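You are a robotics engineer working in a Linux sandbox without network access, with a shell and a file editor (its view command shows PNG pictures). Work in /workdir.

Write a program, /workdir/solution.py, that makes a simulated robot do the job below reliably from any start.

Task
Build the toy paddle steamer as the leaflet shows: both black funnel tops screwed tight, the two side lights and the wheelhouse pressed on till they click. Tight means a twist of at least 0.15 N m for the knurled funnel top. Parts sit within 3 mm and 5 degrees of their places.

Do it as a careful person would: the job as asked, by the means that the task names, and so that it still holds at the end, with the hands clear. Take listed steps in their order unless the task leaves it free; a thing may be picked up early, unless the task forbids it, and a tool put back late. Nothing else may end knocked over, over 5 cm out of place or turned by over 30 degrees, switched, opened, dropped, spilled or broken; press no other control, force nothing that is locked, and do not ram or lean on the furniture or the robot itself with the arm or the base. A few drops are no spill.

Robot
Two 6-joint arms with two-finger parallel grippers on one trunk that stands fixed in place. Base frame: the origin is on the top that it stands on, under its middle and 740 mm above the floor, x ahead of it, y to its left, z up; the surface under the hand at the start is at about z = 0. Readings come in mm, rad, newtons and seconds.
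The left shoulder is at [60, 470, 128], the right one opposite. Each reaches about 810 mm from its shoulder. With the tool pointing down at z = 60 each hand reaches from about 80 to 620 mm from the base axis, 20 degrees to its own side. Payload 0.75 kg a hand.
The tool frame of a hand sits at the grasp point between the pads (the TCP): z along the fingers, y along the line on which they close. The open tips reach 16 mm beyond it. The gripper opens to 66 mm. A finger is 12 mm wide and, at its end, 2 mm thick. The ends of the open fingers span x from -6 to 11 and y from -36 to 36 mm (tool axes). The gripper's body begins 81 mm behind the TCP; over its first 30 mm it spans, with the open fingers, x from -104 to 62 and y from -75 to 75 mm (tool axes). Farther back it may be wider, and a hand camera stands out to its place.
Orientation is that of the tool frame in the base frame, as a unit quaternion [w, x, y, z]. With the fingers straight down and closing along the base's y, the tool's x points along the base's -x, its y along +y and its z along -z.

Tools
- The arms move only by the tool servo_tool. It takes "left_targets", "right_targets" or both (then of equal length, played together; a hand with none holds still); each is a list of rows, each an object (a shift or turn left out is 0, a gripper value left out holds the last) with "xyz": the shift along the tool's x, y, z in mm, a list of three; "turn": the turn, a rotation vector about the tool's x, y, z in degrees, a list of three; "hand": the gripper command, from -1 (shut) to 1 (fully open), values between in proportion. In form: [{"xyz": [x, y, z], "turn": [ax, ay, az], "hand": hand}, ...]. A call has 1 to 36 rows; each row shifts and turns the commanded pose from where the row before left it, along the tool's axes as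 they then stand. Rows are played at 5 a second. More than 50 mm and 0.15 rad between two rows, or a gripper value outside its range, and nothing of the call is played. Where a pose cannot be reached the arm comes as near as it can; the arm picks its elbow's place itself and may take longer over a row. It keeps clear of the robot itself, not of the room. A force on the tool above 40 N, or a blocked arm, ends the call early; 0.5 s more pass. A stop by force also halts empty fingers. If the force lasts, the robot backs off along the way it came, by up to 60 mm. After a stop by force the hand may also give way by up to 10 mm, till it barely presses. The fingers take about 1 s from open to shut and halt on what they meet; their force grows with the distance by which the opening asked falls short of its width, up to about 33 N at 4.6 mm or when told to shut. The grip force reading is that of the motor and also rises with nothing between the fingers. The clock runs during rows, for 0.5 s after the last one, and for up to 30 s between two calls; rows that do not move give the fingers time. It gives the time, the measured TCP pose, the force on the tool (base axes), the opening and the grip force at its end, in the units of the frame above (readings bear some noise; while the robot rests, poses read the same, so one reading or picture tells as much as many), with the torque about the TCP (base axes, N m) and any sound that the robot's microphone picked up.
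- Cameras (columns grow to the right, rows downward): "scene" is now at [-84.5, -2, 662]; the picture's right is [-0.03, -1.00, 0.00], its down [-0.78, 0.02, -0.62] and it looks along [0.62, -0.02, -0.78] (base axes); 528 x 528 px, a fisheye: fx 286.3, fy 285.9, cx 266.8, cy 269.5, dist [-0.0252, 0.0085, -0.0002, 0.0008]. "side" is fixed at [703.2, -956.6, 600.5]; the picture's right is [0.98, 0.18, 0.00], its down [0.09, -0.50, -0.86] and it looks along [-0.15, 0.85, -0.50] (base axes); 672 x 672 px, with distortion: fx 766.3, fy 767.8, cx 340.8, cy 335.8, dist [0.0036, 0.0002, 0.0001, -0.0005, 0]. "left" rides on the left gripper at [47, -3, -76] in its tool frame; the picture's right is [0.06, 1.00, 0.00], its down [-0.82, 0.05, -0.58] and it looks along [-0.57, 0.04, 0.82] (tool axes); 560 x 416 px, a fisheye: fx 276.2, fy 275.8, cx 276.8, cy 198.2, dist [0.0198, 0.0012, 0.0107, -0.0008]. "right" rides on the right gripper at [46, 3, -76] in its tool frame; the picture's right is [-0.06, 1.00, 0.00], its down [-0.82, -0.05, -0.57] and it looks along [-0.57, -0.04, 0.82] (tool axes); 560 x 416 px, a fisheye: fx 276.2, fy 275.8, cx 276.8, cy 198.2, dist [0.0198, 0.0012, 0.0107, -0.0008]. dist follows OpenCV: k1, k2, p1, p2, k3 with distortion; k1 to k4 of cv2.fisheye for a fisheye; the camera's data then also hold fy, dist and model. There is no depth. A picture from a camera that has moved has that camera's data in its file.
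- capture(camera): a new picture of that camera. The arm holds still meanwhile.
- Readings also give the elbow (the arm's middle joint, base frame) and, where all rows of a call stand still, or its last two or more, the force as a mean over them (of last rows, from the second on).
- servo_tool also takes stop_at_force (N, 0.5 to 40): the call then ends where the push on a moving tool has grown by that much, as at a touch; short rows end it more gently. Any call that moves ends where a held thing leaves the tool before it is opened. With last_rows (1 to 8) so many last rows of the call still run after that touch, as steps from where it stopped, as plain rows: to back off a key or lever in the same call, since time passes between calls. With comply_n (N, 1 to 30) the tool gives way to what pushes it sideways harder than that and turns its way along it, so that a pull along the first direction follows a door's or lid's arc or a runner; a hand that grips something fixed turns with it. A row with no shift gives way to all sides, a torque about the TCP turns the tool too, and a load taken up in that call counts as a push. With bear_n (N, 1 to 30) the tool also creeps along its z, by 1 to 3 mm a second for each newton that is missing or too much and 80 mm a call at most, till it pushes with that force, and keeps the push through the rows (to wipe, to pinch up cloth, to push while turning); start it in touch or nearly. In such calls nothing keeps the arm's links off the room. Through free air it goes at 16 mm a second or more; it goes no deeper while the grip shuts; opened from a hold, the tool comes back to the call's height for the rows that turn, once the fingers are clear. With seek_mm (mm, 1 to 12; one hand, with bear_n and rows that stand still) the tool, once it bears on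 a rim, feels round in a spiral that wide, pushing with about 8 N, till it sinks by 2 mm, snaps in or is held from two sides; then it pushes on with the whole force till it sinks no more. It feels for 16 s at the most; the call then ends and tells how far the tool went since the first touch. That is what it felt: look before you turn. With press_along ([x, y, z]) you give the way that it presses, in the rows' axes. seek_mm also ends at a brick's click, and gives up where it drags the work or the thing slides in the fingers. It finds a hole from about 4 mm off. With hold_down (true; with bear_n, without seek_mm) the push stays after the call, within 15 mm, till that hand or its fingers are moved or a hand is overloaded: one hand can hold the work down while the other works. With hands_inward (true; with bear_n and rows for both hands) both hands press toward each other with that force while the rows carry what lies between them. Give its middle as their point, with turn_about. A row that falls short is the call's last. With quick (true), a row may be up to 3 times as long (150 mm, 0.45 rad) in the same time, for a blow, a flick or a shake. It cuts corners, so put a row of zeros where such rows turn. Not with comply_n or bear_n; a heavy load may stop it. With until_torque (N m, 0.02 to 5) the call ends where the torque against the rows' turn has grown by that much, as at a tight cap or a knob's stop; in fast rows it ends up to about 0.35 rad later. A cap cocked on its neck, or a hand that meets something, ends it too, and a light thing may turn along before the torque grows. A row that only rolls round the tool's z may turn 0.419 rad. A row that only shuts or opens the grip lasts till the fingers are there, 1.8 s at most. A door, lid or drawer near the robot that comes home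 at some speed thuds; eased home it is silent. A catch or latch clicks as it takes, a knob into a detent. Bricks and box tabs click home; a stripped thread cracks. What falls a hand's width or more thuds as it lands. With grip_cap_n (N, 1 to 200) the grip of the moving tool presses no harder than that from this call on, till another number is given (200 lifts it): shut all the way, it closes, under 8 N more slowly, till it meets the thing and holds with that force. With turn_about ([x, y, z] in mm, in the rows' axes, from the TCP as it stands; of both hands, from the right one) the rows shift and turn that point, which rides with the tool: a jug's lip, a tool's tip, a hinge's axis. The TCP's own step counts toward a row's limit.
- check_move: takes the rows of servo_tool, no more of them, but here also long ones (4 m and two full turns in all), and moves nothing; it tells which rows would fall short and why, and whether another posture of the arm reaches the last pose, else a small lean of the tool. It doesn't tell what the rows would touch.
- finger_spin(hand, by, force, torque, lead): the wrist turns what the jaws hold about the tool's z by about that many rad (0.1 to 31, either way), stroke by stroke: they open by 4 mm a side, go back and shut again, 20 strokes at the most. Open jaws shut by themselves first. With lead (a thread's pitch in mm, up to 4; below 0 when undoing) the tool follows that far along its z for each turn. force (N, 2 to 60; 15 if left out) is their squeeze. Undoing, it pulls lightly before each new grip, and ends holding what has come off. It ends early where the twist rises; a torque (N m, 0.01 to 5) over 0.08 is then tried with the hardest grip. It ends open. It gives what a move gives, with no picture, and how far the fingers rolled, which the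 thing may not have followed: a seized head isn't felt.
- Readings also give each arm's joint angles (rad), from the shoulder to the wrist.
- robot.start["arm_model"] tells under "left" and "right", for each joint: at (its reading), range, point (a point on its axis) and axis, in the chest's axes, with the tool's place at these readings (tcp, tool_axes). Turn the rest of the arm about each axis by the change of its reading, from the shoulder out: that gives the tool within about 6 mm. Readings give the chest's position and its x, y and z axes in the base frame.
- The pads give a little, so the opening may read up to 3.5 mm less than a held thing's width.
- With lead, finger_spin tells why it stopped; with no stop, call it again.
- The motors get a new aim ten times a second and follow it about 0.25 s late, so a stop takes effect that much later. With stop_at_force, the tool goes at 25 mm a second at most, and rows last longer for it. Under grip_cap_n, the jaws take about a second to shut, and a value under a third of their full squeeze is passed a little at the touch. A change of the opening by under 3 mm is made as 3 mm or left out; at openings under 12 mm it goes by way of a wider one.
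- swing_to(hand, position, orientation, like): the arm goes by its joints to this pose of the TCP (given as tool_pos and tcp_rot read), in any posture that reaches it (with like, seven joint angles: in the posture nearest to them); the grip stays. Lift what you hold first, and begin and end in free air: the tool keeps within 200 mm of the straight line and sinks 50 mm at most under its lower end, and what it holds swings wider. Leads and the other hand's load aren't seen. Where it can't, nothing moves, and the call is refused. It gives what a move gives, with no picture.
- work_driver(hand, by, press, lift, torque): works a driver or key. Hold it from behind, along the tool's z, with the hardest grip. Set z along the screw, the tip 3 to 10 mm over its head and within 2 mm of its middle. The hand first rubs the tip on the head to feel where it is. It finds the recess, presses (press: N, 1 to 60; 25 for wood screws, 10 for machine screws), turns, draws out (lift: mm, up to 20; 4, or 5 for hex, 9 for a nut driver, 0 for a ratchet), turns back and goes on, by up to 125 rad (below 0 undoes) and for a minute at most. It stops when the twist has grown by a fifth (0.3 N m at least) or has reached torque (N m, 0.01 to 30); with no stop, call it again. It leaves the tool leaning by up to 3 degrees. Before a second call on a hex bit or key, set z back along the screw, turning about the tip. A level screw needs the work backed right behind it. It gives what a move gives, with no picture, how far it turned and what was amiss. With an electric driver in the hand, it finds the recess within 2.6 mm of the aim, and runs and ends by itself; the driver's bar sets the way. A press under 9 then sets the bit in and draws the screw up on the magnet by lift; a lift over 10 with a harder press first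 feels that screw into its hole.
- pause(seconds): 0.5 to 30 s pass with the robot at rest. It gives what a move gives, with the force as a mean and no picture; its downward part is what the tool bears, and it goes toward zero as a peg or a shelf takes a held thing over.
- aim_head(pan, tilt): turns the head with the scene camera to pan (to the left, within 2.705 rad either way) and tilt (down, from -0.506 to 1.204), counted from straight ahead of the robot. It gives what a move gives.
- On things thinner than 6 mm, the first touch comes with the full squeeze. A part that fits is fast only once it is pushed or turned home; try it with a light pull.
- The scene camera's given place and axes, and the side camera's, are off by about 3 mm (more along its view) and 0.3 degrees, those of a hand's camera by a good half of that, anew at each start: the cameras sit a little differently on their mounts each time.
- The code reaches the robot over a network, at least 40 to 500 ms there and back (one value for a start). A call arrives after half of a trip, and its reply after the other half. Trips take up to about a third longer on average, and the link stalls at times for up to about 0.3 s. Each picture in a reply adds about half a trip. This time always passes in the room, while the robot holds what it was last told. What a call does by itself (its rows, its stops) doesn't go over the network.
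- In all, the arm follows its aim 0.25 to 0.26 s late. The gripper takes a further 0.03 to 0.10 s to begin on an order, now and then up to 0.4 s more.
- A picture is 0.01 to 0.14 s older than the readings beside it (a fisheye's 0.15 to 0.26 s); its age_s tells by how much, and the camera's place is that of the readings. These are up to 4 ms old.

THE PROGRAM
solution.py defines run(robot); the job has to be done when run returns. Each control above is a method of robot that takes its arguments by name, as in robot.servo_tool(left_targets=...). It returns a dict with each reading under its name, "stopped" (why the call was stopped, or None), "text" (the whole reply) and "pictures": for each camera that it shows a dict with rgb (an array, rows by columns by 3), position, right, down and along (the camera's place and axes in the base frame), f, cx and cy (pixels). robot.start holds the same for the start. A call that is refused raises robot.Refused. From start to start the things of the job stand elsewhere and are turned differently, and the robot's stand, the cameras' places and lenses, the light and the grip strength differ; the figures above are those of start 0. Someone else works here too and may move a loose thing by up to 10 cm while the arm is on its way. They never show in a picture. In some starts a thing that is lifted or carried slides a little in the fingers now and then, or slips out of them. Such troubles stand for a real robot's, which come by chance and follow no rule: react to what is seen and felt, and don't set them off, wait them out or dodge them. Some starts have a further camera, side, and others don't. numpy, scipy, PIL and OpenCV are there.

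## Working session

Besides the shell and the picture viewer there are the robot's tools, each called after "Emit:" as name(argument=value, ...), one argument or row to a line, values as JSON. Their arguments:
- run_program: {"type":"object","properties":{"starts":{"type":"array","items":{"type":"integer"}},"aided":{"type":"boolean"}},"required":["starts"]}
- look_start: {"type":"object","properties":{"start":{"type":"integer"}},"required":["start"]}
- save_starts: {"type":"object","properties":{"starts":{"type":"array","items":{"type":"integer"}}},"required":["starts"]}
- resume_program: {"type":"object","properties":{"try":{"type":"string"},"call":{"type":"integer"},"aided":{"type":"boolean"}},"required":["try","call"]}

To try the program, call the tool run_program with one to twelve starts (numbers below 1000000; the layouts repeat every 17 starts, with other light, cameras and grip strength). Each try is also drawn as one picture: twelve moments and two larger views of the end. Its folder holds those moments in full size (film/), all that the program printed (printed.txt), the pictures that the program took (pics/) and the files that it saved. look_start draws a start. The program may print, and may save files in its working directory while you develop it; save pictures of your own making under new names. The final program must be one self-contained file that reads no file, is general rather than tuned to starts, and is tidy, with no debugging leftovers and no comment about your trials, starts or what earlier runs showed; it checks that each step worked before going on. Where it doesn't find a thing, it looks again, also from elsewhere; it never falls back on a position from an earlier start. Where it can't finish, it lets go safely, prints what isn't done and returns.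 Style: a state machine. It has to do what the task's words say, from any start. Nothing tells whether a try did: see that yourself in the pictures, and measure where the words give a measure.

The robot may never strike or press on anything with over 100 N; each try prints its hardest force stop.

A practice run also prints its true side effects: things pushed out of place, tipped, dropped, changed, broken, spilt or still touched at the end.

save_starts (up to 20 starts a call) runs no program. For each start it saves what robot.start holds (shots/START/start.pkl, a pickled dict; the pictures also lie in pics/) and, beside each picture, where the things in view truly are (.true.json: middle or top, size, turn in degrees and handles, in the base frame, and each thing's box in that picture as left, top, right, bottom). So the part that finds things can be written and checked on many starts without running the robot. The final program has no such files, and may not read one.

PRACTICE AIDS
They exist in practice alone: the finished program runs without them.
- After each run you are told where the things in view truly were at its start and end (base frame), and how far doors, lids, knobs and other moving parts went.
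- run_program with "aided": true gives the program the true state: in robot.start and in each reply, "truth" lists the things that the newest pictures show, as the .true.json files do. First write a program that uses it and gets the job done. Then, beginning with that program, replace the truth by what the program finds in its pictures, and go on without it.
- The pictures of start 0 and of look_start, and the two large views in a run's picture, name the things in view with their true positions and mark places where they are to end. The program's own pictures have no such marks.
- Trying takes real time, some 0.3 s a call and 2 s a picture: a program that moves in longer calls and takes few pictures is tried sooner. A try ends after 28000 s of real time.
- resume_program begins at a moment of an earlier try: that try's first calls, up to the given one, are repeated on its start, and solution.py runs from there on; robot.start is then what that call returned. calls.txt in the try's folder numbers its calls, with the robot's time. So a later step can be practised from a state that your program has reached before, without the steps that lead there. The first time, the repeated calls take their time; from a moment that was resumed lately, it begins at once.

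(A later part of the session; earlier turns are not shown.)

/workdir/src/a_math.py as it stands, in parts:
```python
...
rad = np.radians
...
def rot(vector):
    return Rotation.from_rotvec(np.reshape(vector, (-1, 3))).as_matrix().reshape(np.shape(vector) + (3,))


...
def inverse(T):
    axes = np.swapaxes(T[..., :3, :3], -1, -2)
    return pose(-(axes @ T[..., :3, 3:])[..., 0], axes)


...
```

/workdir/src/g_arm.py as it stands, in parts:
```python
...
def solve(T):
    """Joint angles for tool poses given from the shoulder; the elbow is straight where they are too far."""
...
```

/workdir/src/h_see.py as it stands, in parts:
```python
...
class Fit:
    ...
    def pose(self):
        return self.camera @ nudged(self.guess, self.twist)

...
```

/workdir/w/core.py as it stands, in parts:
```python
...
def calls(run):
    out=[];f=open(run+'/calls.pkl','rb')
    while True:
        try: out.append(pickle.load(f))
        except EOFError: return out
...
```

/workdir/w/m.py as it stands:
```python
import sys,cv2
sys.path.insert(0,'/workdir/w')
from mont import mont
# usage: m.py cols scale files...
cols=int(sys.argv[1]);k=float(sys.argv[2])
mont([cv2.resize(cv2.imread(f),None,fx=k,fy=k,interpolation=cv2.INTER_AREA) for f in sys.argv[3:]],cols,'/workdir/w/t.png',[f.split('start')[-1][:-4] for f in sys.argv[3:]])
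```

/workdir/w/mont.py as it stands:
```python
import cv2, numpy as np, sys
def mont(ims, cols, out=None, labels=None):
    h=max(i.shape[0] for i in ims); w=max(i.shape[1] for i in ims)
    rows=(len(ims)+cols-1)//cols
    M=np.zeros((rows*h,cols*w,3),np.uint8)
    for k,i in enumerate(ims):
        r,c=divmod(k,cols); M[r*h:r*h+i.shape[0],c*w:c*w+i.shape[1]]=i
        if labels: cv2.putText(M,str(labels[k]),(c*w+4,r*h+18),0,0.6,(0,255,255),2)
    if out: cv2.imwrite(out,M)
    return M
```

```bash
cd /workdir/w; export OPENBLAS_NUM_THREADS=1; cat > t22.py <<'E'
from core import *
import sys
cs=calls('/workdir/runs/'+sys.argv[1]);h=sys.argv[2];a,b=int(sys.argv[3]),int(sys.argv[4])
sh=pose((60,470*(1 if h=='left' else -1),128));T=None
for n,name,k,r in cs:
    if name=='swing_to' and k['hand']==h: T=pose(k['position'],Rotation.from_quat(np.roll(k['orientation'],-1)).as_matrix())
    if name=='servo_tool' and h+'_targets' in k and T is not None:
        far=9
        for row in k[h+'_targets']:
            T=T@pose(row.get('xyz',[0,0,0]),rot(rad(row.get('turn',[0,0,0]))));far=min(far,solve(inverse(sh)@T)[2])
        M=pose(r[h+'_tool_pos'],Rotation.from_quat(np.roll(r[h+'_tcp_rot'],-1)).as_matrix())
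        if a<=n<=b:
            print(n,len(k[h+'_targets']),'aim',solve(inverse(sh)@T),'minq3 %.2f'%far,'read',solve(inverse(sh)@M),'joints',np.array(r[h+'_joint angles']),'d',(M-T)[:3,3].round(1),'elbow',np.array(r[h+'_elbow']).round())
            if len(sys.argv)>5: print(r['text'][:300])
E
python t22.py 015_start11 right 74 84;  python t22.py 015_start11 right 80 80 t
```

```text
74 5 aim [ 0.44  0.53  1.44  0.07  0.84 -0.22] minq3 1.44 read [ 0.43  0.54  1.45  0.08  0.84 -0.23] joints [ 0.43  0.54  0.    1.46  0.07  0.84 -0.23] d [ -3.5  -6.3 -11.8] elbow [ 246. -384.  355.]
75 1 aim [ 0.44  0.53  1.44  0.07  0.84 -0.22] minq3 1.44 read [ 0.44  0.54  1.45  0.07  0.84 -0.22] joints [ 0.44  0.54  0.    1.45  0.07  0.84 -0.22] d [ -2.8  -5.5 -11.7] elbow [ 246. -383.  354.]
76 4 aim [ 0.45  0.47  1.41  0.06  0.9  -0.2 ] minq3 1.41 read [ 0.44  0.5   1.43  0.06  0.9  -0.21] joints [ 0.44  0.5   0.    1.43  0.06  0.9  -0.21] d [ -5.8  -6.5 -26. ] elbow [ 238. -386.  362.]
77 27 aim [ 1.    0.82  0.76  0.16  1.28 -0.52] minq3 0.68 read [ 0.99  0.83  0.76  0.16  1.28 -0.52] joints [ 0.99  0.83  0.    0.76  0.15  1.28 -0.52] d [ 3.3 -3.6 -9.8] elbow [ 204. -251.  286.]
80 3 aim [ 1.04  1.11  0.21  0.03  1.73 -0.45] minq3 0.21 read [ 1.04  1.13  0.2   0.03  1.73 -0.46] joints [ 1.04  1.11  0.    0.24  0.03  1.71 -0.46] d [ 2.  -1.5 -5.8] elbow [ 210. -216.  209.]
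81 2 aim [ 1.03  1.13  0.2   0.03  1.74 -0.46] minq3 0.20 read [ 1.03  1.12  0.29  0.03  1.71 -0.46] joints [ 1.03  1.13  0.    0.27  0.04  1.72 -0.46] d [ -4.8  -1.7 -20.7] elbow [ 212. -215.  203.]
82 4 aim [ 1.03  1.09  0.25  0.03  1.7  -0.46] minq3 0.25 read [ 1.03  1.12  0.23  0.03  1.71 -0.46] joints [ 1.03  1.11  0.    0.25  0.03  1.7  -0.46] d [ -1.9  -0.2 -15.1] elbow [ 212. -217.  207.]
83 2 aim [ 1.04  1.08  0.26  0.03  1.7  -0.46] minq3 0.26 read [ 1.03  1.11  0.26  0.03  1.7  -0.46] joints [ 1.03  1.1   0.    0.28  0.03  1.69 -0.46] d [  6.   -4.2 -16.3] elbow [ 211. -217.  211.]
84 2 aim [ 1.04  1.07  0.29  0.03  1.69 -0.46] minq3 0.29 read [ 1.03  1.06  0.35  0.03  1.65 -0.46] joints [ 1.03  1.06  0.    0.35  0.03  1.66 -0.46] d [  6.2  -5.3 -16.1] elbow [ 210. -220.  222.]
80 3 aim [ 1.04  1.11  0.21  0.03  1.73 -0.45] minq3 0.21 read [ 1.04  1.13  0.2   0.03  1.73 -0.46] joints [ 1.04  1.11  0.    0.24  0.03  1.71 -0.46] d [ 2.  -1.5 -5.8] elbow [ 210. -216.  209.]
t: 159.5
left_tool_pos: [359.7, 471.6, 240.1]
left_tcp_rot: [0.0, -0.002, 1.0, -0.001]
left_ft_force: [0.6, 1.3, -0.4]
left_torque: [0.01, 0.01, 0.03]
left_width: 66.1
left_finger_force: 0.1
left_joint angles: [-0.007, -0.197, 0.0, 1.747, 0.002, 1.59, -0.003]
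left_elbow: [60.0, 469.9, 434.1]
right_t
```

```bash
cd /workdir/w; R=../runs/015_start; grep -n "INSERT cabin\|INSERT roof\|INSERT deck" -A2 ${R}10/dev.txt | grep look | cut -c1-150; python m.py 2 0.6 ${R}6/v051.jpg ${R}11/v018.jpg ${R}10/v060.jpg ${R}10/v080.jpg; python - <<'E'
from core import *
for n,name,k,r in calls('/workdir/runs/015_start10'):
    if n==225: print([x for x in r if not x.startswith(('left','right'))], r.get('heard'), r.get('sound'))
E
python t22.py 015_start6 right 40 45
```

```text
367-[334 513]   look v063 right deck:0.47 mast:0.45 forefun:0.48 foretop:0.88 sailor:0.45
375-[344 529]   look v065 right deck:0.47 mast:0.39! forefun:0.47 foretop:0.88 sailor:0.46
407-[376 580]   look v071 right deck:0.55 mast:0.42 forefun:0.54 foretop:0.96 afttop:0.96 sailor:0.49
415-[386 597]   look v073 right deck:0.53 mast:0.43 forefun:0.48 foretop:0.96 sailor:0.61
449-[416 645]   look v079 right cabin:0.57 mast:0.43 forefun:0.46 sailor:0.53 smalltr:0.52
491-[457 703]   look v087 right cabin:0.62 mast:0.36! forefun:0.44! foretop:0.95 smalltr:0.46
499-[467 719]   look v089 right cabin:0.62 mast:0.38! forefun:0.41! foretop:0.83 smalltr:0.34!
533-[496 766]   look v095 right roof:0.60 mast:0.37! forefun:0.47 foretop:0.95 sailor:0.26! smalltr:0.44
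['stopped', 'text', 't', 'chest position', 'chest axes', 'head pan, tilt', 'heard'] snap None
40 2 aim [ 0.87  0.47  1.35  0.53  1.04 -1.18] minq3 1.34 read [ 0.86  0.48  1.33  0.52  1.04 -1.17] joints [ 0.86  0.48  0.    1.33  0.52  1.04 -1.17] d [ 8.2 -3.   0.9] elbow [ 185. -325.  367.]
41 2 aim [ 0.87  0.48  1.35  0.53  1.04 -1.19] minq3 1.35 read [ 0.86  0.48  1.34  0.53  1.04 -1.18] joints [ 0.86  0.48  0.    1.34  0.53  1.04 -1.18] d [10.5 -2.9  5.9] elbow [ 185. -326.  367.]
42 6 aim [ 0.87  0.49  1.38  0.54  0.99 -1.22] minq3 1.36 read [ 0.86  0.48  1.35  0.55  1.01 -1.2 ] joints [ 0.86  0.48  0.    1.35  0.55  1.   -1.2 ] d [ 8.8  0.5 18.1] elbow [ 185. -326.  367.]
43 1 aim [ 0.87  0.49  1.38  0.54  0.99 -1.22] minq3 1.38 read [ 0.86  0.48  1.36  0.55  1.   -1.2 ] joints [ 0.85  0.47  0.    1.36  0.55  1.   -1.2 ] d [ 9.4  1.2 18.1] elbow [ 185. -326.  368.]
44 7 aim [ 0.82  0.36  1.37  0.54  1.09 -1.2 ] minq3 1.37 read [ 0.82  0.35  1.47  0.59  0.99 -1.24] joints [ 0.82  0.35  0.    1.46  0.59  0.99 -1.24] d [ -3.7  -1.  -21.2] elbow [ 169. -353.  389.]
```

View /workdir/w/t.png

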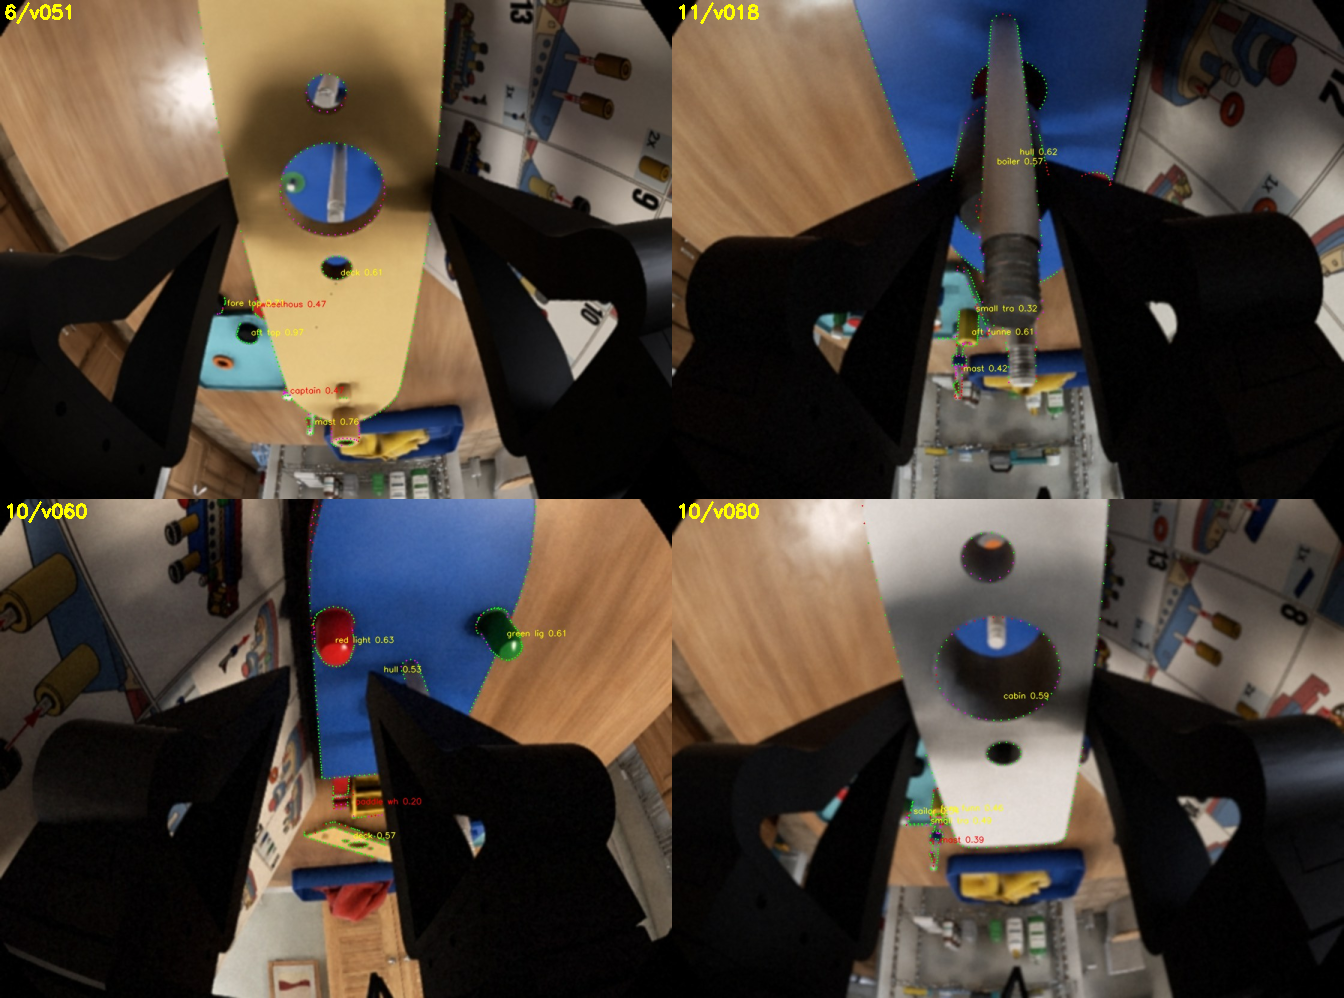

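```bash
cd /workdir/runs; for s in 3 14 15 10 6; do echo "== $s"; awk '/INSERT (red|green)/{f=1} /RELEASE|RECOVER/{f=0} f' 015_start$s/dev.txt | grep -E "INSERT|lower|PRESS|travel|snap" | cut -c1-110 | head -22; done
```

```text
== 3
[200 353] INSERT red light try 1
[201 357]     travel l 17 at [324.  47.  84.] q [-103   35  162    4   85   13] off [ 3.8 -3.9  5.7] bias [ 0 
[214 369]   lower from 9.0 to 3.6 False h 5.7 xy [ 0.8 -0.6]
[223 377]   lower from 5.7 to 3.6 False h 6.1 xy [ 1.1 -1.4]
[233 386]   lower from 6.1 to 3.6 False h 6.2 xy [ 1.5 -2. ]
[240 393]   lower from 6.2 to 3.6 False h 6.4 xy [-0.4 -0. ]
[252 404]   lower from 6.4 to 3.6 False h 8.8 xy [ 1.9 -5.5]
[264 415]   lower from 8.8 to 3.6 False h 6.4 xy [ 1.4 -1.8]
[271 422]   lower from 6.4 to 3.6 False h 6.6 xy [ 1.5 -1.3]
[283 433]   lower from 6.6 to 3.6 False h 6.5 xy [ 0.5 -0.9]
[292 441]   lower from 6.5 to 3.6 False h 6.9 xy [ 2.3 -2.9]
[298 447]   lower from 6.9 to 3.6 False h 9.8 xy [-0.5  0.1]
[305 453]   lower from 9.0 to 3.6 False h 8.7 xy [ 2.5 -4.4]
[316 463]   lower from 8.7 to 3.6 False h 9.4 xy [-1.1  0.7]
[320 467] INSERT red light try 2
[321 469]     travel l 2 at [319.  51.  78.] q [-102   36  161    1   90   15] off [-0.8  1.   0.1] bias [ 0 -
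[329 476]   lower from 9.0 to 3.6 False h 9.1 xy [ 0.6 -1.2]
[338 485]   lower from 9.0 to 3.6 False h 9.1 xy [ 1.5 -2. ]
[350 496]   lower from 9.0 to 3.6 False h 8.7 xy [ 1.3 -3.9]
[362 507]   lower from 8.7 to 3.6 False h 8.7 xy [-0.2  0.4]
[375 519]   lower from 8.7 to 3.6 False h 6.1 xy [ 1.7 -1.9]
[382 526]   lower from 6.1 to 3.6 False h 9.3 xy [-0.2  0.5]
== 14
[228 410] INSERT green light try 5
[229 414]     travel l 14 at [395.  11.  76.] q [-87  61 121 -22 104  75] off [ 2.4  2.1 -1.5] bias [ 0 -6  4 
[242 425]   lower from 9.0 to 3.6 False h 8.8 xy [ 1.6 -0.9]
[256 438]   lower from 8.8 to 3.6 False h 5.3 xy [-0.4 -1.9]
[268 449]   lower from 5.3 to 3.6 True h 5.1 xy [-1.2 -1.3]
[268 449] PRESS green light try 5
[273 454]    !! servo_tool None ['heard: snap']
[325 540] INSERT red light try 2
[326 546]     travel l 24 at [311. -16.  78.] q [-110   75   92    0  146  -62] off [-2.  -0.3  0.5] bias [ 0 
[340 560]   lower from 9.0 to 3.6 False h 6.2 xy [ 0.7 -1.1]
[350 569]   lower from 6.2 to 3.6 False h 6.3 xy [ 0.1 -1.2]
[357 576]   lower from 6.3 to 3.6 False h 9.3 xy [ 1.6 -1.8]
[373 591]   lower from 9.0 to 3.6 False h 6.6 xy [-0.9 -0.5]
[383 600]   lower from 6.6 to 3.6 False h 9.5 xy [ 2.7 -2.7]
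[397 614]   lower from 9.0 to 3.6 False h 7.2 xy [-1.5  0.3]
[407 623]   lower from 7.2 to 3.6 False h 9.8 xy [ 0.8 -1.3]
[417 632]   lower from 9.0 to 3.6 False h 7.3 xy [-1.2  0.1]
[423 638]   lower from 7.3 to 3.6 False h 9.4 xy [2.1 0.2]
[434 648]   lower from 9.0 to 3.6 False h 7.3 xy [-1.3  0.3]
[442 656]   lower from 7.3 to 3.6 False h 9.8 xy [ 3.4 -2.1]
[453 666]   lower from 9.0 to 3.6 False h 9.9 xy [-2.4  0.6]
== 15
[453 728] INSERT red light try 3
[454 732]     travel l 19 at [311.  44.  83.] q [-103   52  129   -5  133  -32] off [-0.6  0.6  4.5] bias [ 0 
[463 742]   lower from 9.0 to 3.6 False h 5.8 xy [-0.1 -0.1]
[470 750]   lower from 5.8 to 3.6 False h 6.2 xy [ 0.9 -0.4]
[477 758]   lower from 6.2 to 3.6 False h 6.5 xy [ 0.8 -0.8]
[486 768]   lower from 6.5 to 3.6 False h 6.8 xy [-0.9  1.1]
[498 780]   lower from 6.8 to 3.6 False h 9.9 xy [ 4.1 -2.1]
[510 793]   lower from 9.0 to 3.6 False h 10.7 xy [-3.   0.5]
[518 802]   lower from 9.0 to 3.6 False h 10.9 xy [ 0.8 -0. ]
[526 811]   lower from 9.0 to 3.6 False h 8.4 xy [-0.2  0.4]
[533 818]   lower from 8.4 to 3.6 False h 10.7 xy [ 1.7 -1.2]
[542 828]   lower from 9.0 to 3.6 False h 12.1 xy [-1.6 -1.6]
[553 840]   lower from 9.0 to 3.6 False h 10.5 xy [ 3.5 -2.4]
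[568 856]   lower from 9.0 to 3.6 False h 8.1 xy [-1.4  2.1]
[572 861] INSERT red light try 4
[573 863]     travel l 1 at [312.  43.  73.] q [-104   49  139   -2  122  -34] off [-0.3 -0.3 -2.9] bias [-1 -
[583 874]   lower from 9.0 to 3.6 False h 8.0 xy [0.  0.8]
[593 884]   lower from 8.0 to 3.6 False h 8.1 xy [0.6 0.4]
[599 891]   lower from 8.1 to 3.6 False h 10.4 xy [ 2.6 -1.8]
[611 905]   lower from 9.0 to 3.6 False h 7.4 xy [-0.7  0.6]
[622 917]   lower from 7.4 to 3.6 False h 9.6 xy [ 3.7 -2.9]
[632 936] INSERT red light try 5
== 10
[168 309] INSERT green light try 3
[169 312]     travel l 12 at [388.  45.  82.] q [-89  45 147  -7  87  20] off [1.2 0.2 3.7] bias [ 0 -1  4 -3 
[182 324]   lower from 9.0 to 3.6 False h 8.5 xy [ 0.5 -1.7]
[193 333]   lower from 8.5 to 3.6 False h 5.6 xy [ 0.8 -1.5]
[206 344]   lower from 5.6 to 3.6 False h 5.1 xy [ 1.2 -1.6]
[218 354]   lower from 5.1 to 3.6 True h 4.4 xy [0.7 1.7]
[218 354] PRESS green light try 3
[225 361]    !! servo_tool None ['heard: snap']
[261 430] INSERT red light try 2
[262 434]     travel l 18 at [308.  44.  83.] q [-96  34 164 -26  87  77] off [1.1 0.3 3.2] bias [-1  0  6 -1 
[275 445]   lower from 9.0 to 3.6 False h 7.6 xy [-0.8 -1.5]
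[286 455]   lower from 7.6 to 3.6 False h 7.7 xy [ 1.5 -1.1]
[298 465]   lower from 7.7 to 3.6 False h 7.0 xy [ 0.1 -3.7]
[307 472]   lower from 7.0 to 3.6 True h 4.9 xy [0.3 0.7]
[307 472] PRESS red light try 2
[311 476]    !! servo_tool None ['heard: snap']
== 6
[223 313] INSERT red light try 2
[224 319]     travel l 25 at [315.  37.  81.] q [-103   57  122   -5  134  -13] off [1.2 2.9 2.7] bias [ 1 -1 
[235 328]   lower from 9.0 to 3.6 False h 5.2 xy [ 0.6 -1.1]
[243 334]   lower from 5.2 to 3.6 True h 5.1 xy [ 1.3 -1.1]
[243 334] PRESS red light try 2
[247 338]    !! servo_tool None ['heard: snap']
```

```bash
cd /workdir/runs; for s in 14 10 6; do echo "== $s"; awk '/PRESS (red|green)/{f=1} /CHOOSE/{f=0} f' 015_start$s/dev.txt | grep -v "travel" | cut -c1-130 | head -34; done; awk '/INSERT red/{f=1} /lower/{if(f)n++} f&&n<1' 015_start15/dev.txt | cut -c1-150
```

```text
== 14
[268 449] PRESS green light try 5
[269 450]     push 4 moved [-0.2  0.  -0.1] F [ 0.3 -1.2  9.2]
[270 451]     push 8 moved [-0.2 -0.1 -0.4] F [ 2.2 -4.2 10.9]
[271 452]     push 12 moved [-0.4 -0.4 -1.5] F [ 1.1 -4.2 15.1]
[272 454]     push 16 moved [-0.7 -0.  -0.5] F [ 2.7 -5.8 18.9]
[273 454]    !! servo_tool None ['heard: snap']
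[273 454]     push 20 moved [-0.2  0.9 -3.2] F [ 5.  -5.9 21.8]
[274 456]     push 25 moved [-0.2 -0.  -1. ] F [  7.5 -10.3  28.5]
[275 457]     push 30 moved [-0.4  0.2 -1.1] F [ 5.  -7.7 32.7]
[276 458]     push 1 moved [0.2 0.3 0.4] F [ 2.4 -2.7  1.5]
[276 458] RELEASE green light try 5
[277 459]     fingers 24.2 -> 24.6
[278 461]     slide l by [-6.  11.9 43. ] off [-0.6  0.8 -2. ] ang 8 F [  7.5 -10.9  -1.1]
[278 461] VERIFY green light try 5
[280 462]   look v055 left hull:0.58 deck:0.60 paddlew:0.62 boiler:0.72 greenli:0.63
[280 462]   seated False [ 0.8 -1.   0. ] 6.5
[283 466]   look v056 left hull:0.64 deck:0.53 boiler:0.73 forefun:0.55 cabin:0.65 roof:0.80 sailor:0.68 afttop:0.78 captain:0.70 
[287 474]   look v057 right hull:0.52 boiler:0.45 paddlew:0.55 aftfunn:0.41! forefun:0.47 afttop:0.75 sailor:0.60 greenli:0.56 cap
[287 474]   seated False [ 0.5 -1.3  0. ] 6.5
[290 478]   look v058 right hull:0.62 boiler:0.75 mast:0.37! forefun:0.39! aftfunn:0.67 greenli:0.42! sailor:0.63 afttop:0.65 capt
== 10
[218 354] PRESS green light try 3
[219 355]     push 4 moved [ 0.  -0.  -0.1] F [-0.5  0.1  9.6]
[220 356]     push 8 moved [-0.1 -0.1 -0.1] F [-0.2  0.2 13.4]
[221 357]     push 12 moved [-0.1 -0.  -0.3] F [ 1.9 -3.2 16.3]
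[222 358]     push 16 moved [-0.2  0.1 -1.2] F [ 4.1 -7.2 20.3]
[223 359]     push 20 moved [ 0.  -0.1 -0.7] F [ 3.8 -6.2 23.5]
[224 360]     push 25 moved [-0.1 -0.  -0.2] F [ 1.4 -3.9 26.8]
[225 361]    !! servo_tool None ['heard: snap']
[225 361]     push 30 moved [-0.9  1.2 -4.3] F [ 1.1 -2.6 27.9]
[226 362]     push 1 moved [-0.1  0.   0.3] F [ 1.1 -1.2  1.2]
[226 362] RELEASE green light try 3
[227 364]     fingers 24.1 -> 24.4
[228 366]     slide l by [-8.5 13.1 42.2] off [ 0.8  1.  -1.7] ang 3 F [ 6.9 -9.  -0.9]
[228 366] VERIFY green light try 3
[230 367]   look v045 left hull:0.59 greenli:0.57 cabin:0.72 roof:0.70 captain:0.63 bigtray:0.30
[230 367]   seated True [-0.  -0.  -0.3] 0.4
[307 472] PRESS red light try 2
[308 473]     push 4 moved [ 0.   0.1 -0.8] F [ 2.4 -3.7  8. ]
[309 474]     push 8 moved [-0.4 -0.  -1.5] F [ 1.6 -5.4 11.8]
[310 475]     push 12 moved [-0.4  0.1 -0.7] F [ 1.7 -4.6 14.2]
[311 476]    !! servo_tool None ['heard: snap']
[311 476]     push 16 moved [-0.5  1.9 -3.4] F [ 2.1 -4.7 16.4]
[312 478]     push 20 moved [-0.2  0.2 -0.1] F [ 1.6 -5.4 22.4]
[313 478]     push 25 moved [-0.1  0.2 -0.1] F [ 4.3 -7.3 27.5]
[314 480]     push 30 moved [ 0.   0.1 -0.2] F [  6.5 -11.2  34.1]
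[315 481]     push 1 moved [-0.1  0.3  0.3] F [ 4.7 -6.4  0.5]
[315 481] RELEASE red light try 2
[316 482]     fingers 24.2 -> 24.7
[317 484]     slide l by [-3.6 14.9 42.3] off [-1.4  0.3 -0. ] ang 7 F [ 6.  -7.4 -2.3]
[317 484] VERIFY red light try 2
[319 485]   look v060 left hull:0.53 deck:0.57 paddlew:0.20! redligh:0.63 greenli:0.61
[319 485]   seated True [0.2 0.5 0.2] 0.6
== 6
[243 334] PRESS red light try 2
[244 335]     push 4 moved [0. 0. 0.] F [-6.5  8.4  5.4]
[245 336]     push 8 moved [-0.  -0.1 -1.1] F [-4.1  7.6  7.7]
[246 337]     push 12 moved [-0.2  0.2 -1.1] F [-3.7  6.2 11.6]
[247 338]    !! servo_tool None ['heard: snap']
[247 338]     push 16 moved [ 0.  -0.2 -3.5] F [ 3.  -4.5 15.5]
[248 339]     push 20 moved [-0.   0.  -0.1] F [ 2.2 -4.7 24. ]
[249 340]     push 25 moved [-0.5  0.3 -1.3] F [-5.3  5.3 24.1]
[250 340]     push 30 moved [-0.1 -0.  -1.9] F [ 3.8 -7.9 30.3]
[251 341]     push 1 moved [-0.1  0.2  0.3] F [-0.7  1.9 -0.9]
[251 341] RELEASE red light try 2
[252 342]     fingers 24.5 -> 24.8
[253 344]     slide l by [ 1.8 -2.4 44.9] off [ 0.2 -0.7 -0.2] ang 1 F [-0.4 -0.5 -4.9]
[253 344] VERIFY red light try 2
[255 345]   look v047 left hull:0.54 deck:0.53 boiler:0.80 roof:0.76 wheelho:0.41! redligh:0.45! foretop:0.95 forefun:0.26! bigtra
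[258 348]   FLIPPED wheelhouse
[258 348]   look v048 left hull:0.63 deck:0.65 paddlew:0.56 boiler:0.85 cabin:0.69 roof:0.71 wheelho:0.51 foretop:0.82 redligh:0.6
[258 348]   seated True [-0.2 -0.1  0.5] 0.0
[453 728] INSERT red light try 3
[454 732]     travel l 19 at [311.  44.  83.] q [-103   52  129   -5  133  -32] off [-0.6  0.6  4.5] bias [ 0 -2  7 -2 -6  1]
[456 734]   look v084 left hull:0.54 boiler:0.75 cabin:0.64 redligh:0.63 bigtray:0.73
[457 736]     slide l by [ -0.1  -1.  -12.6] off [-0.2 -1.2  0.3] ang 5 F [-7.  10.4 -1.1]
[457 736]     settled 1.5 in 1 off [-0.2 -1.2  0.3] ang 5
[457 736]     settled 1.5 in 0 off [-0.2 -1.2  0.3] ang 5
[459 737]   look v085 left hull:0.58 boiler:0.74 cabin:0.60 roof:0.71 redligh:0.70 bigtray:0.48
[460 739]     slide l by [ 0.5  1.5 -4.1] off [-0.4 -0.3 -0.2] ang 3 F [-7.4 10.4 -1.3]
[460 739]     settled 0.5 in 0 off [-0.4 -0.3 -0.2] ang 3
[461 740]     slide l by [-0.  -0.  -7.3] off [0.3 0.2 2.9] ang 5 F [ 0.  -0.1  8.2] touch
[462 741]     slide l by [ 0.1  0.  -4.8] off [-0.1 -0.1  3.8] ang 5 F [ 3.1 -3.7 10.6] touch
[463 742]     push 5 moved [-0.  -0.  -0.1] F [-1.5  2.3  7.8]
```

```bash
cd /workdir/runs; awk '/TAKE boiler/{f=1} /CHOOSE paddle/{f=0} f' 015_start15/dev.txt | grep -E "TAKE|SETB|INSERT|lower|look|finger|seated|FLIP|plan" | cut -c1-140 | head -60
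```

```text
[66 143] TAKE boiler try 1
[69 148]   look v016 right roof:0.60 cabin:0.77 paddlew:0.56 boiler:0.58 bigtray:0.61
[69 148] SETBACK the thing is not where it was
[72 154]   look v017 right roof:0.60 cabin:0.80 deck:0.75 paddlew:0.60 boiler:0.70 bigtray:0.46
[72 154]   plan boiler right cost 0.9 lean 11 griptilt 10 w 28.0 at [ 590. -193.   49.] stop None 0.8s
[72 154] TAKE boiler try 2
[75 160]   look v018 right cabin:0.75 roof:0.65 paddlew:0.62 boiler:0.68 bigtray:0.68
[80 167]     fingers 0.0 -> 26.4
[81 169] INSERT boiler try 2
[84 177]   look v019 right hull:0.68 boiler:0.56 forefun:0.61 smalltr:0.30!
[87 180]   look v020 right hull:0.64 boiler:0.23! forefun:0.60 smalltr:0.36!
[91 186]   lower from 12.6 to 0.0 False h 12.3 xy [-0.2  2.4]
[94 188]   look v021 right hull:0.61 boiler:0.50! forefun:0.59 smalltr:0.33!
[97 192]   lower from 12.3 to 0.0 False h 12.2 xy [0.7 1.3]
[100 195]   look v022 right hull:0.64 boiler:0.52! forefun:0.59 smalltr:0.38!
[109 205]   lower from 12.2 to 0.0 False h 11.7 xy [0.6 2.7]
[112 208]   look v023 right hull:0.63 boiler:0.45! forefun:0.60 smalltr:0.29!
[117 214]   lower from 11.7 to 0.0 False h 12.3 xy [ 0.5 -0.6]
[120 217]   look v024 right hull:0.62 boiler:0.34! forefun:0.56 mast:0.50! smalltr:0.40
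[126 224]   lower from 12.3 to 0.0 False h 6.0 xy [-0.4  2.6]
[129 227]   look v025 right hull:0.65 boiler:0.30! forefun:0.55 smalltr:0.33!
[133 231]   look v026 right hull:0.63 boiler:0.44! forefun:0.56 mast:0.52 smalltr:0.20!
[136 234]   look v027 right hull:0.61 boiler:0.36! forefun:0.53 mast:0.52 smalltr:0.29!
[145 245]   lower from 6.0 to 0.0 False h 8.9 xy [0.5 4.1]
[148 247]   look v028 right hull:0.63 boiler:0.41! forefun:0.54 mast:0.52 smalltr:0.27!
[155 254]   look v029 right hull:0.63 boiler:0.27! forefun:0.53 mast:0.54 smalltr:0.21!
[159 258]   look v030 right hull:0.62 boiler:0.32! forefun:0.54 mast:0.52 smalltr:0.29!
[162 263]   lower from 8.9 to 0.0 False h 8.6 xy [0.3 3.3]
[165 265]   look v031 right hull:0.60 boiler:0.28! forefun:0.52 mast:0.55 smalltr:0.26!
[168 268]   look v032 right hull:0.60 boiler:0.40! forefun:0.51 mast:0.55 smalltr:0.26!
[177 279]   lower from 8.6 to 0.0 False h 8.9 xy [1.6 1.6]
[180 281]   look v033 right hull:0.67 boiler:0.44! forefun:0.51 mast:0.49 smalltr:0.21!
[184 286]   look v034 right hull:0.64 boiler:0.46! forefun:0.48 mast:0.50 smalltr:0.21!
[192 296]   lower from 8.9 to 0.0 False h 7.3 xy [-0.9  5.5]
[195 298]   look v035 right hull:0.62 boiler:0.46! forefun:0.48 mast:0.50 smalltr:0.18!
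[198 301]   look v036 right hull:0.64 boiler:0.45! forefun:0.49 mast:0.42! smalltr:0.28!
[207 311]   lower from 7.3 to 0.0 False h 8.8 xy [-0.2 -1.2]
[210 314]   look v037 right hull:0.62 boiler:0.49! forefun:0.47 mast:0.50 smalltr:0.18!
[214 318]   look v038 right hull:0.61 boiler:0.44! forefun:0.51 mast:0.55 smalltr:0.16!
[218 323]   lower from 8.8 to 0.0 False h 6.9 xy [-0.5  7.7]
[221 326]   look v039 right hull:0.61 boiler:0.36! forefun:0.46 mast:0.51 smalltr:0.04!
[225 329]   look v040 right hull:0.62 boiler:0.41! forefun:0.47 mast:0.56 smalltr:0.21!
[234 340]   lower from 6.9 to 0.0 False h 8.0 xy [ 0.2 -1.1]
[235 341] SETBACK the part does not go in
[238 346]   look v041 right hull:0.66 boiler:0.64 mast:0.51 forefun:0.52 smalltr:0.07!
[241 352]   look v042 right boiler:0.46 hull:0.51
[245 358]     fingers 35.9 -> 36.6
[248 362]   look v043 right hull:0.70 boiler:0.67 smalltr:0.72
[252 371]   look v044 left hull:0.68 deck:0.60 cabin:0.77 roof:0.81 boiler:0.71 paddlew:0.40! bigtray:0.57
[252 371]   plan boiler left cost 2.6 lean 20 griptilt 20 w 28.0 at [488.  -1.  44.] stop None 0.8s
[252 371] TAKE boiler try 4
[255 376]   FLIPPED paddle wheel
[255 376]   look v045 left hull:0.49 boiler:0.62 paddlew:0.43 cabin:0.80 roof:0.65 bigtray:0.61
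[259 383]     fingers 0.0 -> 26.4
[260 384] INSERT boiler try 4
[263 390]   look v046 left hull:0.61 boiler:0.46 deck:0.44 bigtray:0.39!
[266 393]   look v047 left hull:0.63 boiler:0.33! deck:0.45
[271 400]   lower from 12.6 to 4.0 False h 12.1 xy [ 1.7 -2.7]
[274 402]   look v048 left hull:0.61 boiler:0.45! deck:0.47
[277 405]   look v049 left hull:0.59 boiler:0.45 deck:0.46 bigtray:0.30!
```

```bash
cd /workdir/w; R=../runs/015_start15; python m.py 2 0.6 $R/v015.jpg $R/v016.jpg $R/v018.jpg $R/v019.jpg $R/v020.jpg $R/v023.jpg; sed -n '/INSERT boiler try 2/,/lower/p' $R/dev.txt | cut -c1-150
```

```text
[81 169] INSERT boiler try 2
[82 175]     travel r 27 at [361.  19.  96.] q [ 97  69  97  15 134 -67] off [ 3.3 -0.6  6.1] bias [-1  4 -9  1  3 -3]
[84 177]   look v019 right hull:0.68 boiler:0.56 forefun:0.61 smalltr:0.30!
[85 179]     slide r by [ -1.6   0.4 -14.7] off [ 0.9 -0.6 -1.5] ang 7 F [-10.6 -17.9  -3. ]
[85 179]     settled 1.5 in 1 off [ 0.8 -0.8 -1.5] ang 7
[85 179]     settled 1.5 in 0 off [ 0.8 -0.8 -0.8] ang 7
[87 180]   look v020 right hull:0.64 boiler:0.23! forefun:0.60 smalltr:0.36!
[88 182]     slide r by [-0.3 -0.5 -2.6] off [-0.1  0.  -1.6] ang 3 F [12.5 20.   0.8]
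[89 183]     slide r by [ 0.1 -0.   1.6] off [-0.1  0.2 -0. ] ang 7 F [-2.3 -6.7 -0.2]
[89 183]     settled 0.5 in 1 off [-0.1  0.4 -0. ] ang 7
[90 184]     slide r by [-0.  -0.  -7.5] off [-0.2  1.8  4.8] ang 4 F [ 8.1 12.7 11.4] touch
[91 186]     push 5 moved [-0.   0.1 -0.1] F [ -7.5 -12.2   4.2]
[91 186]   lower from 12.6 to 0.0 False h 12.3 xy [-0.2  2.4]
```

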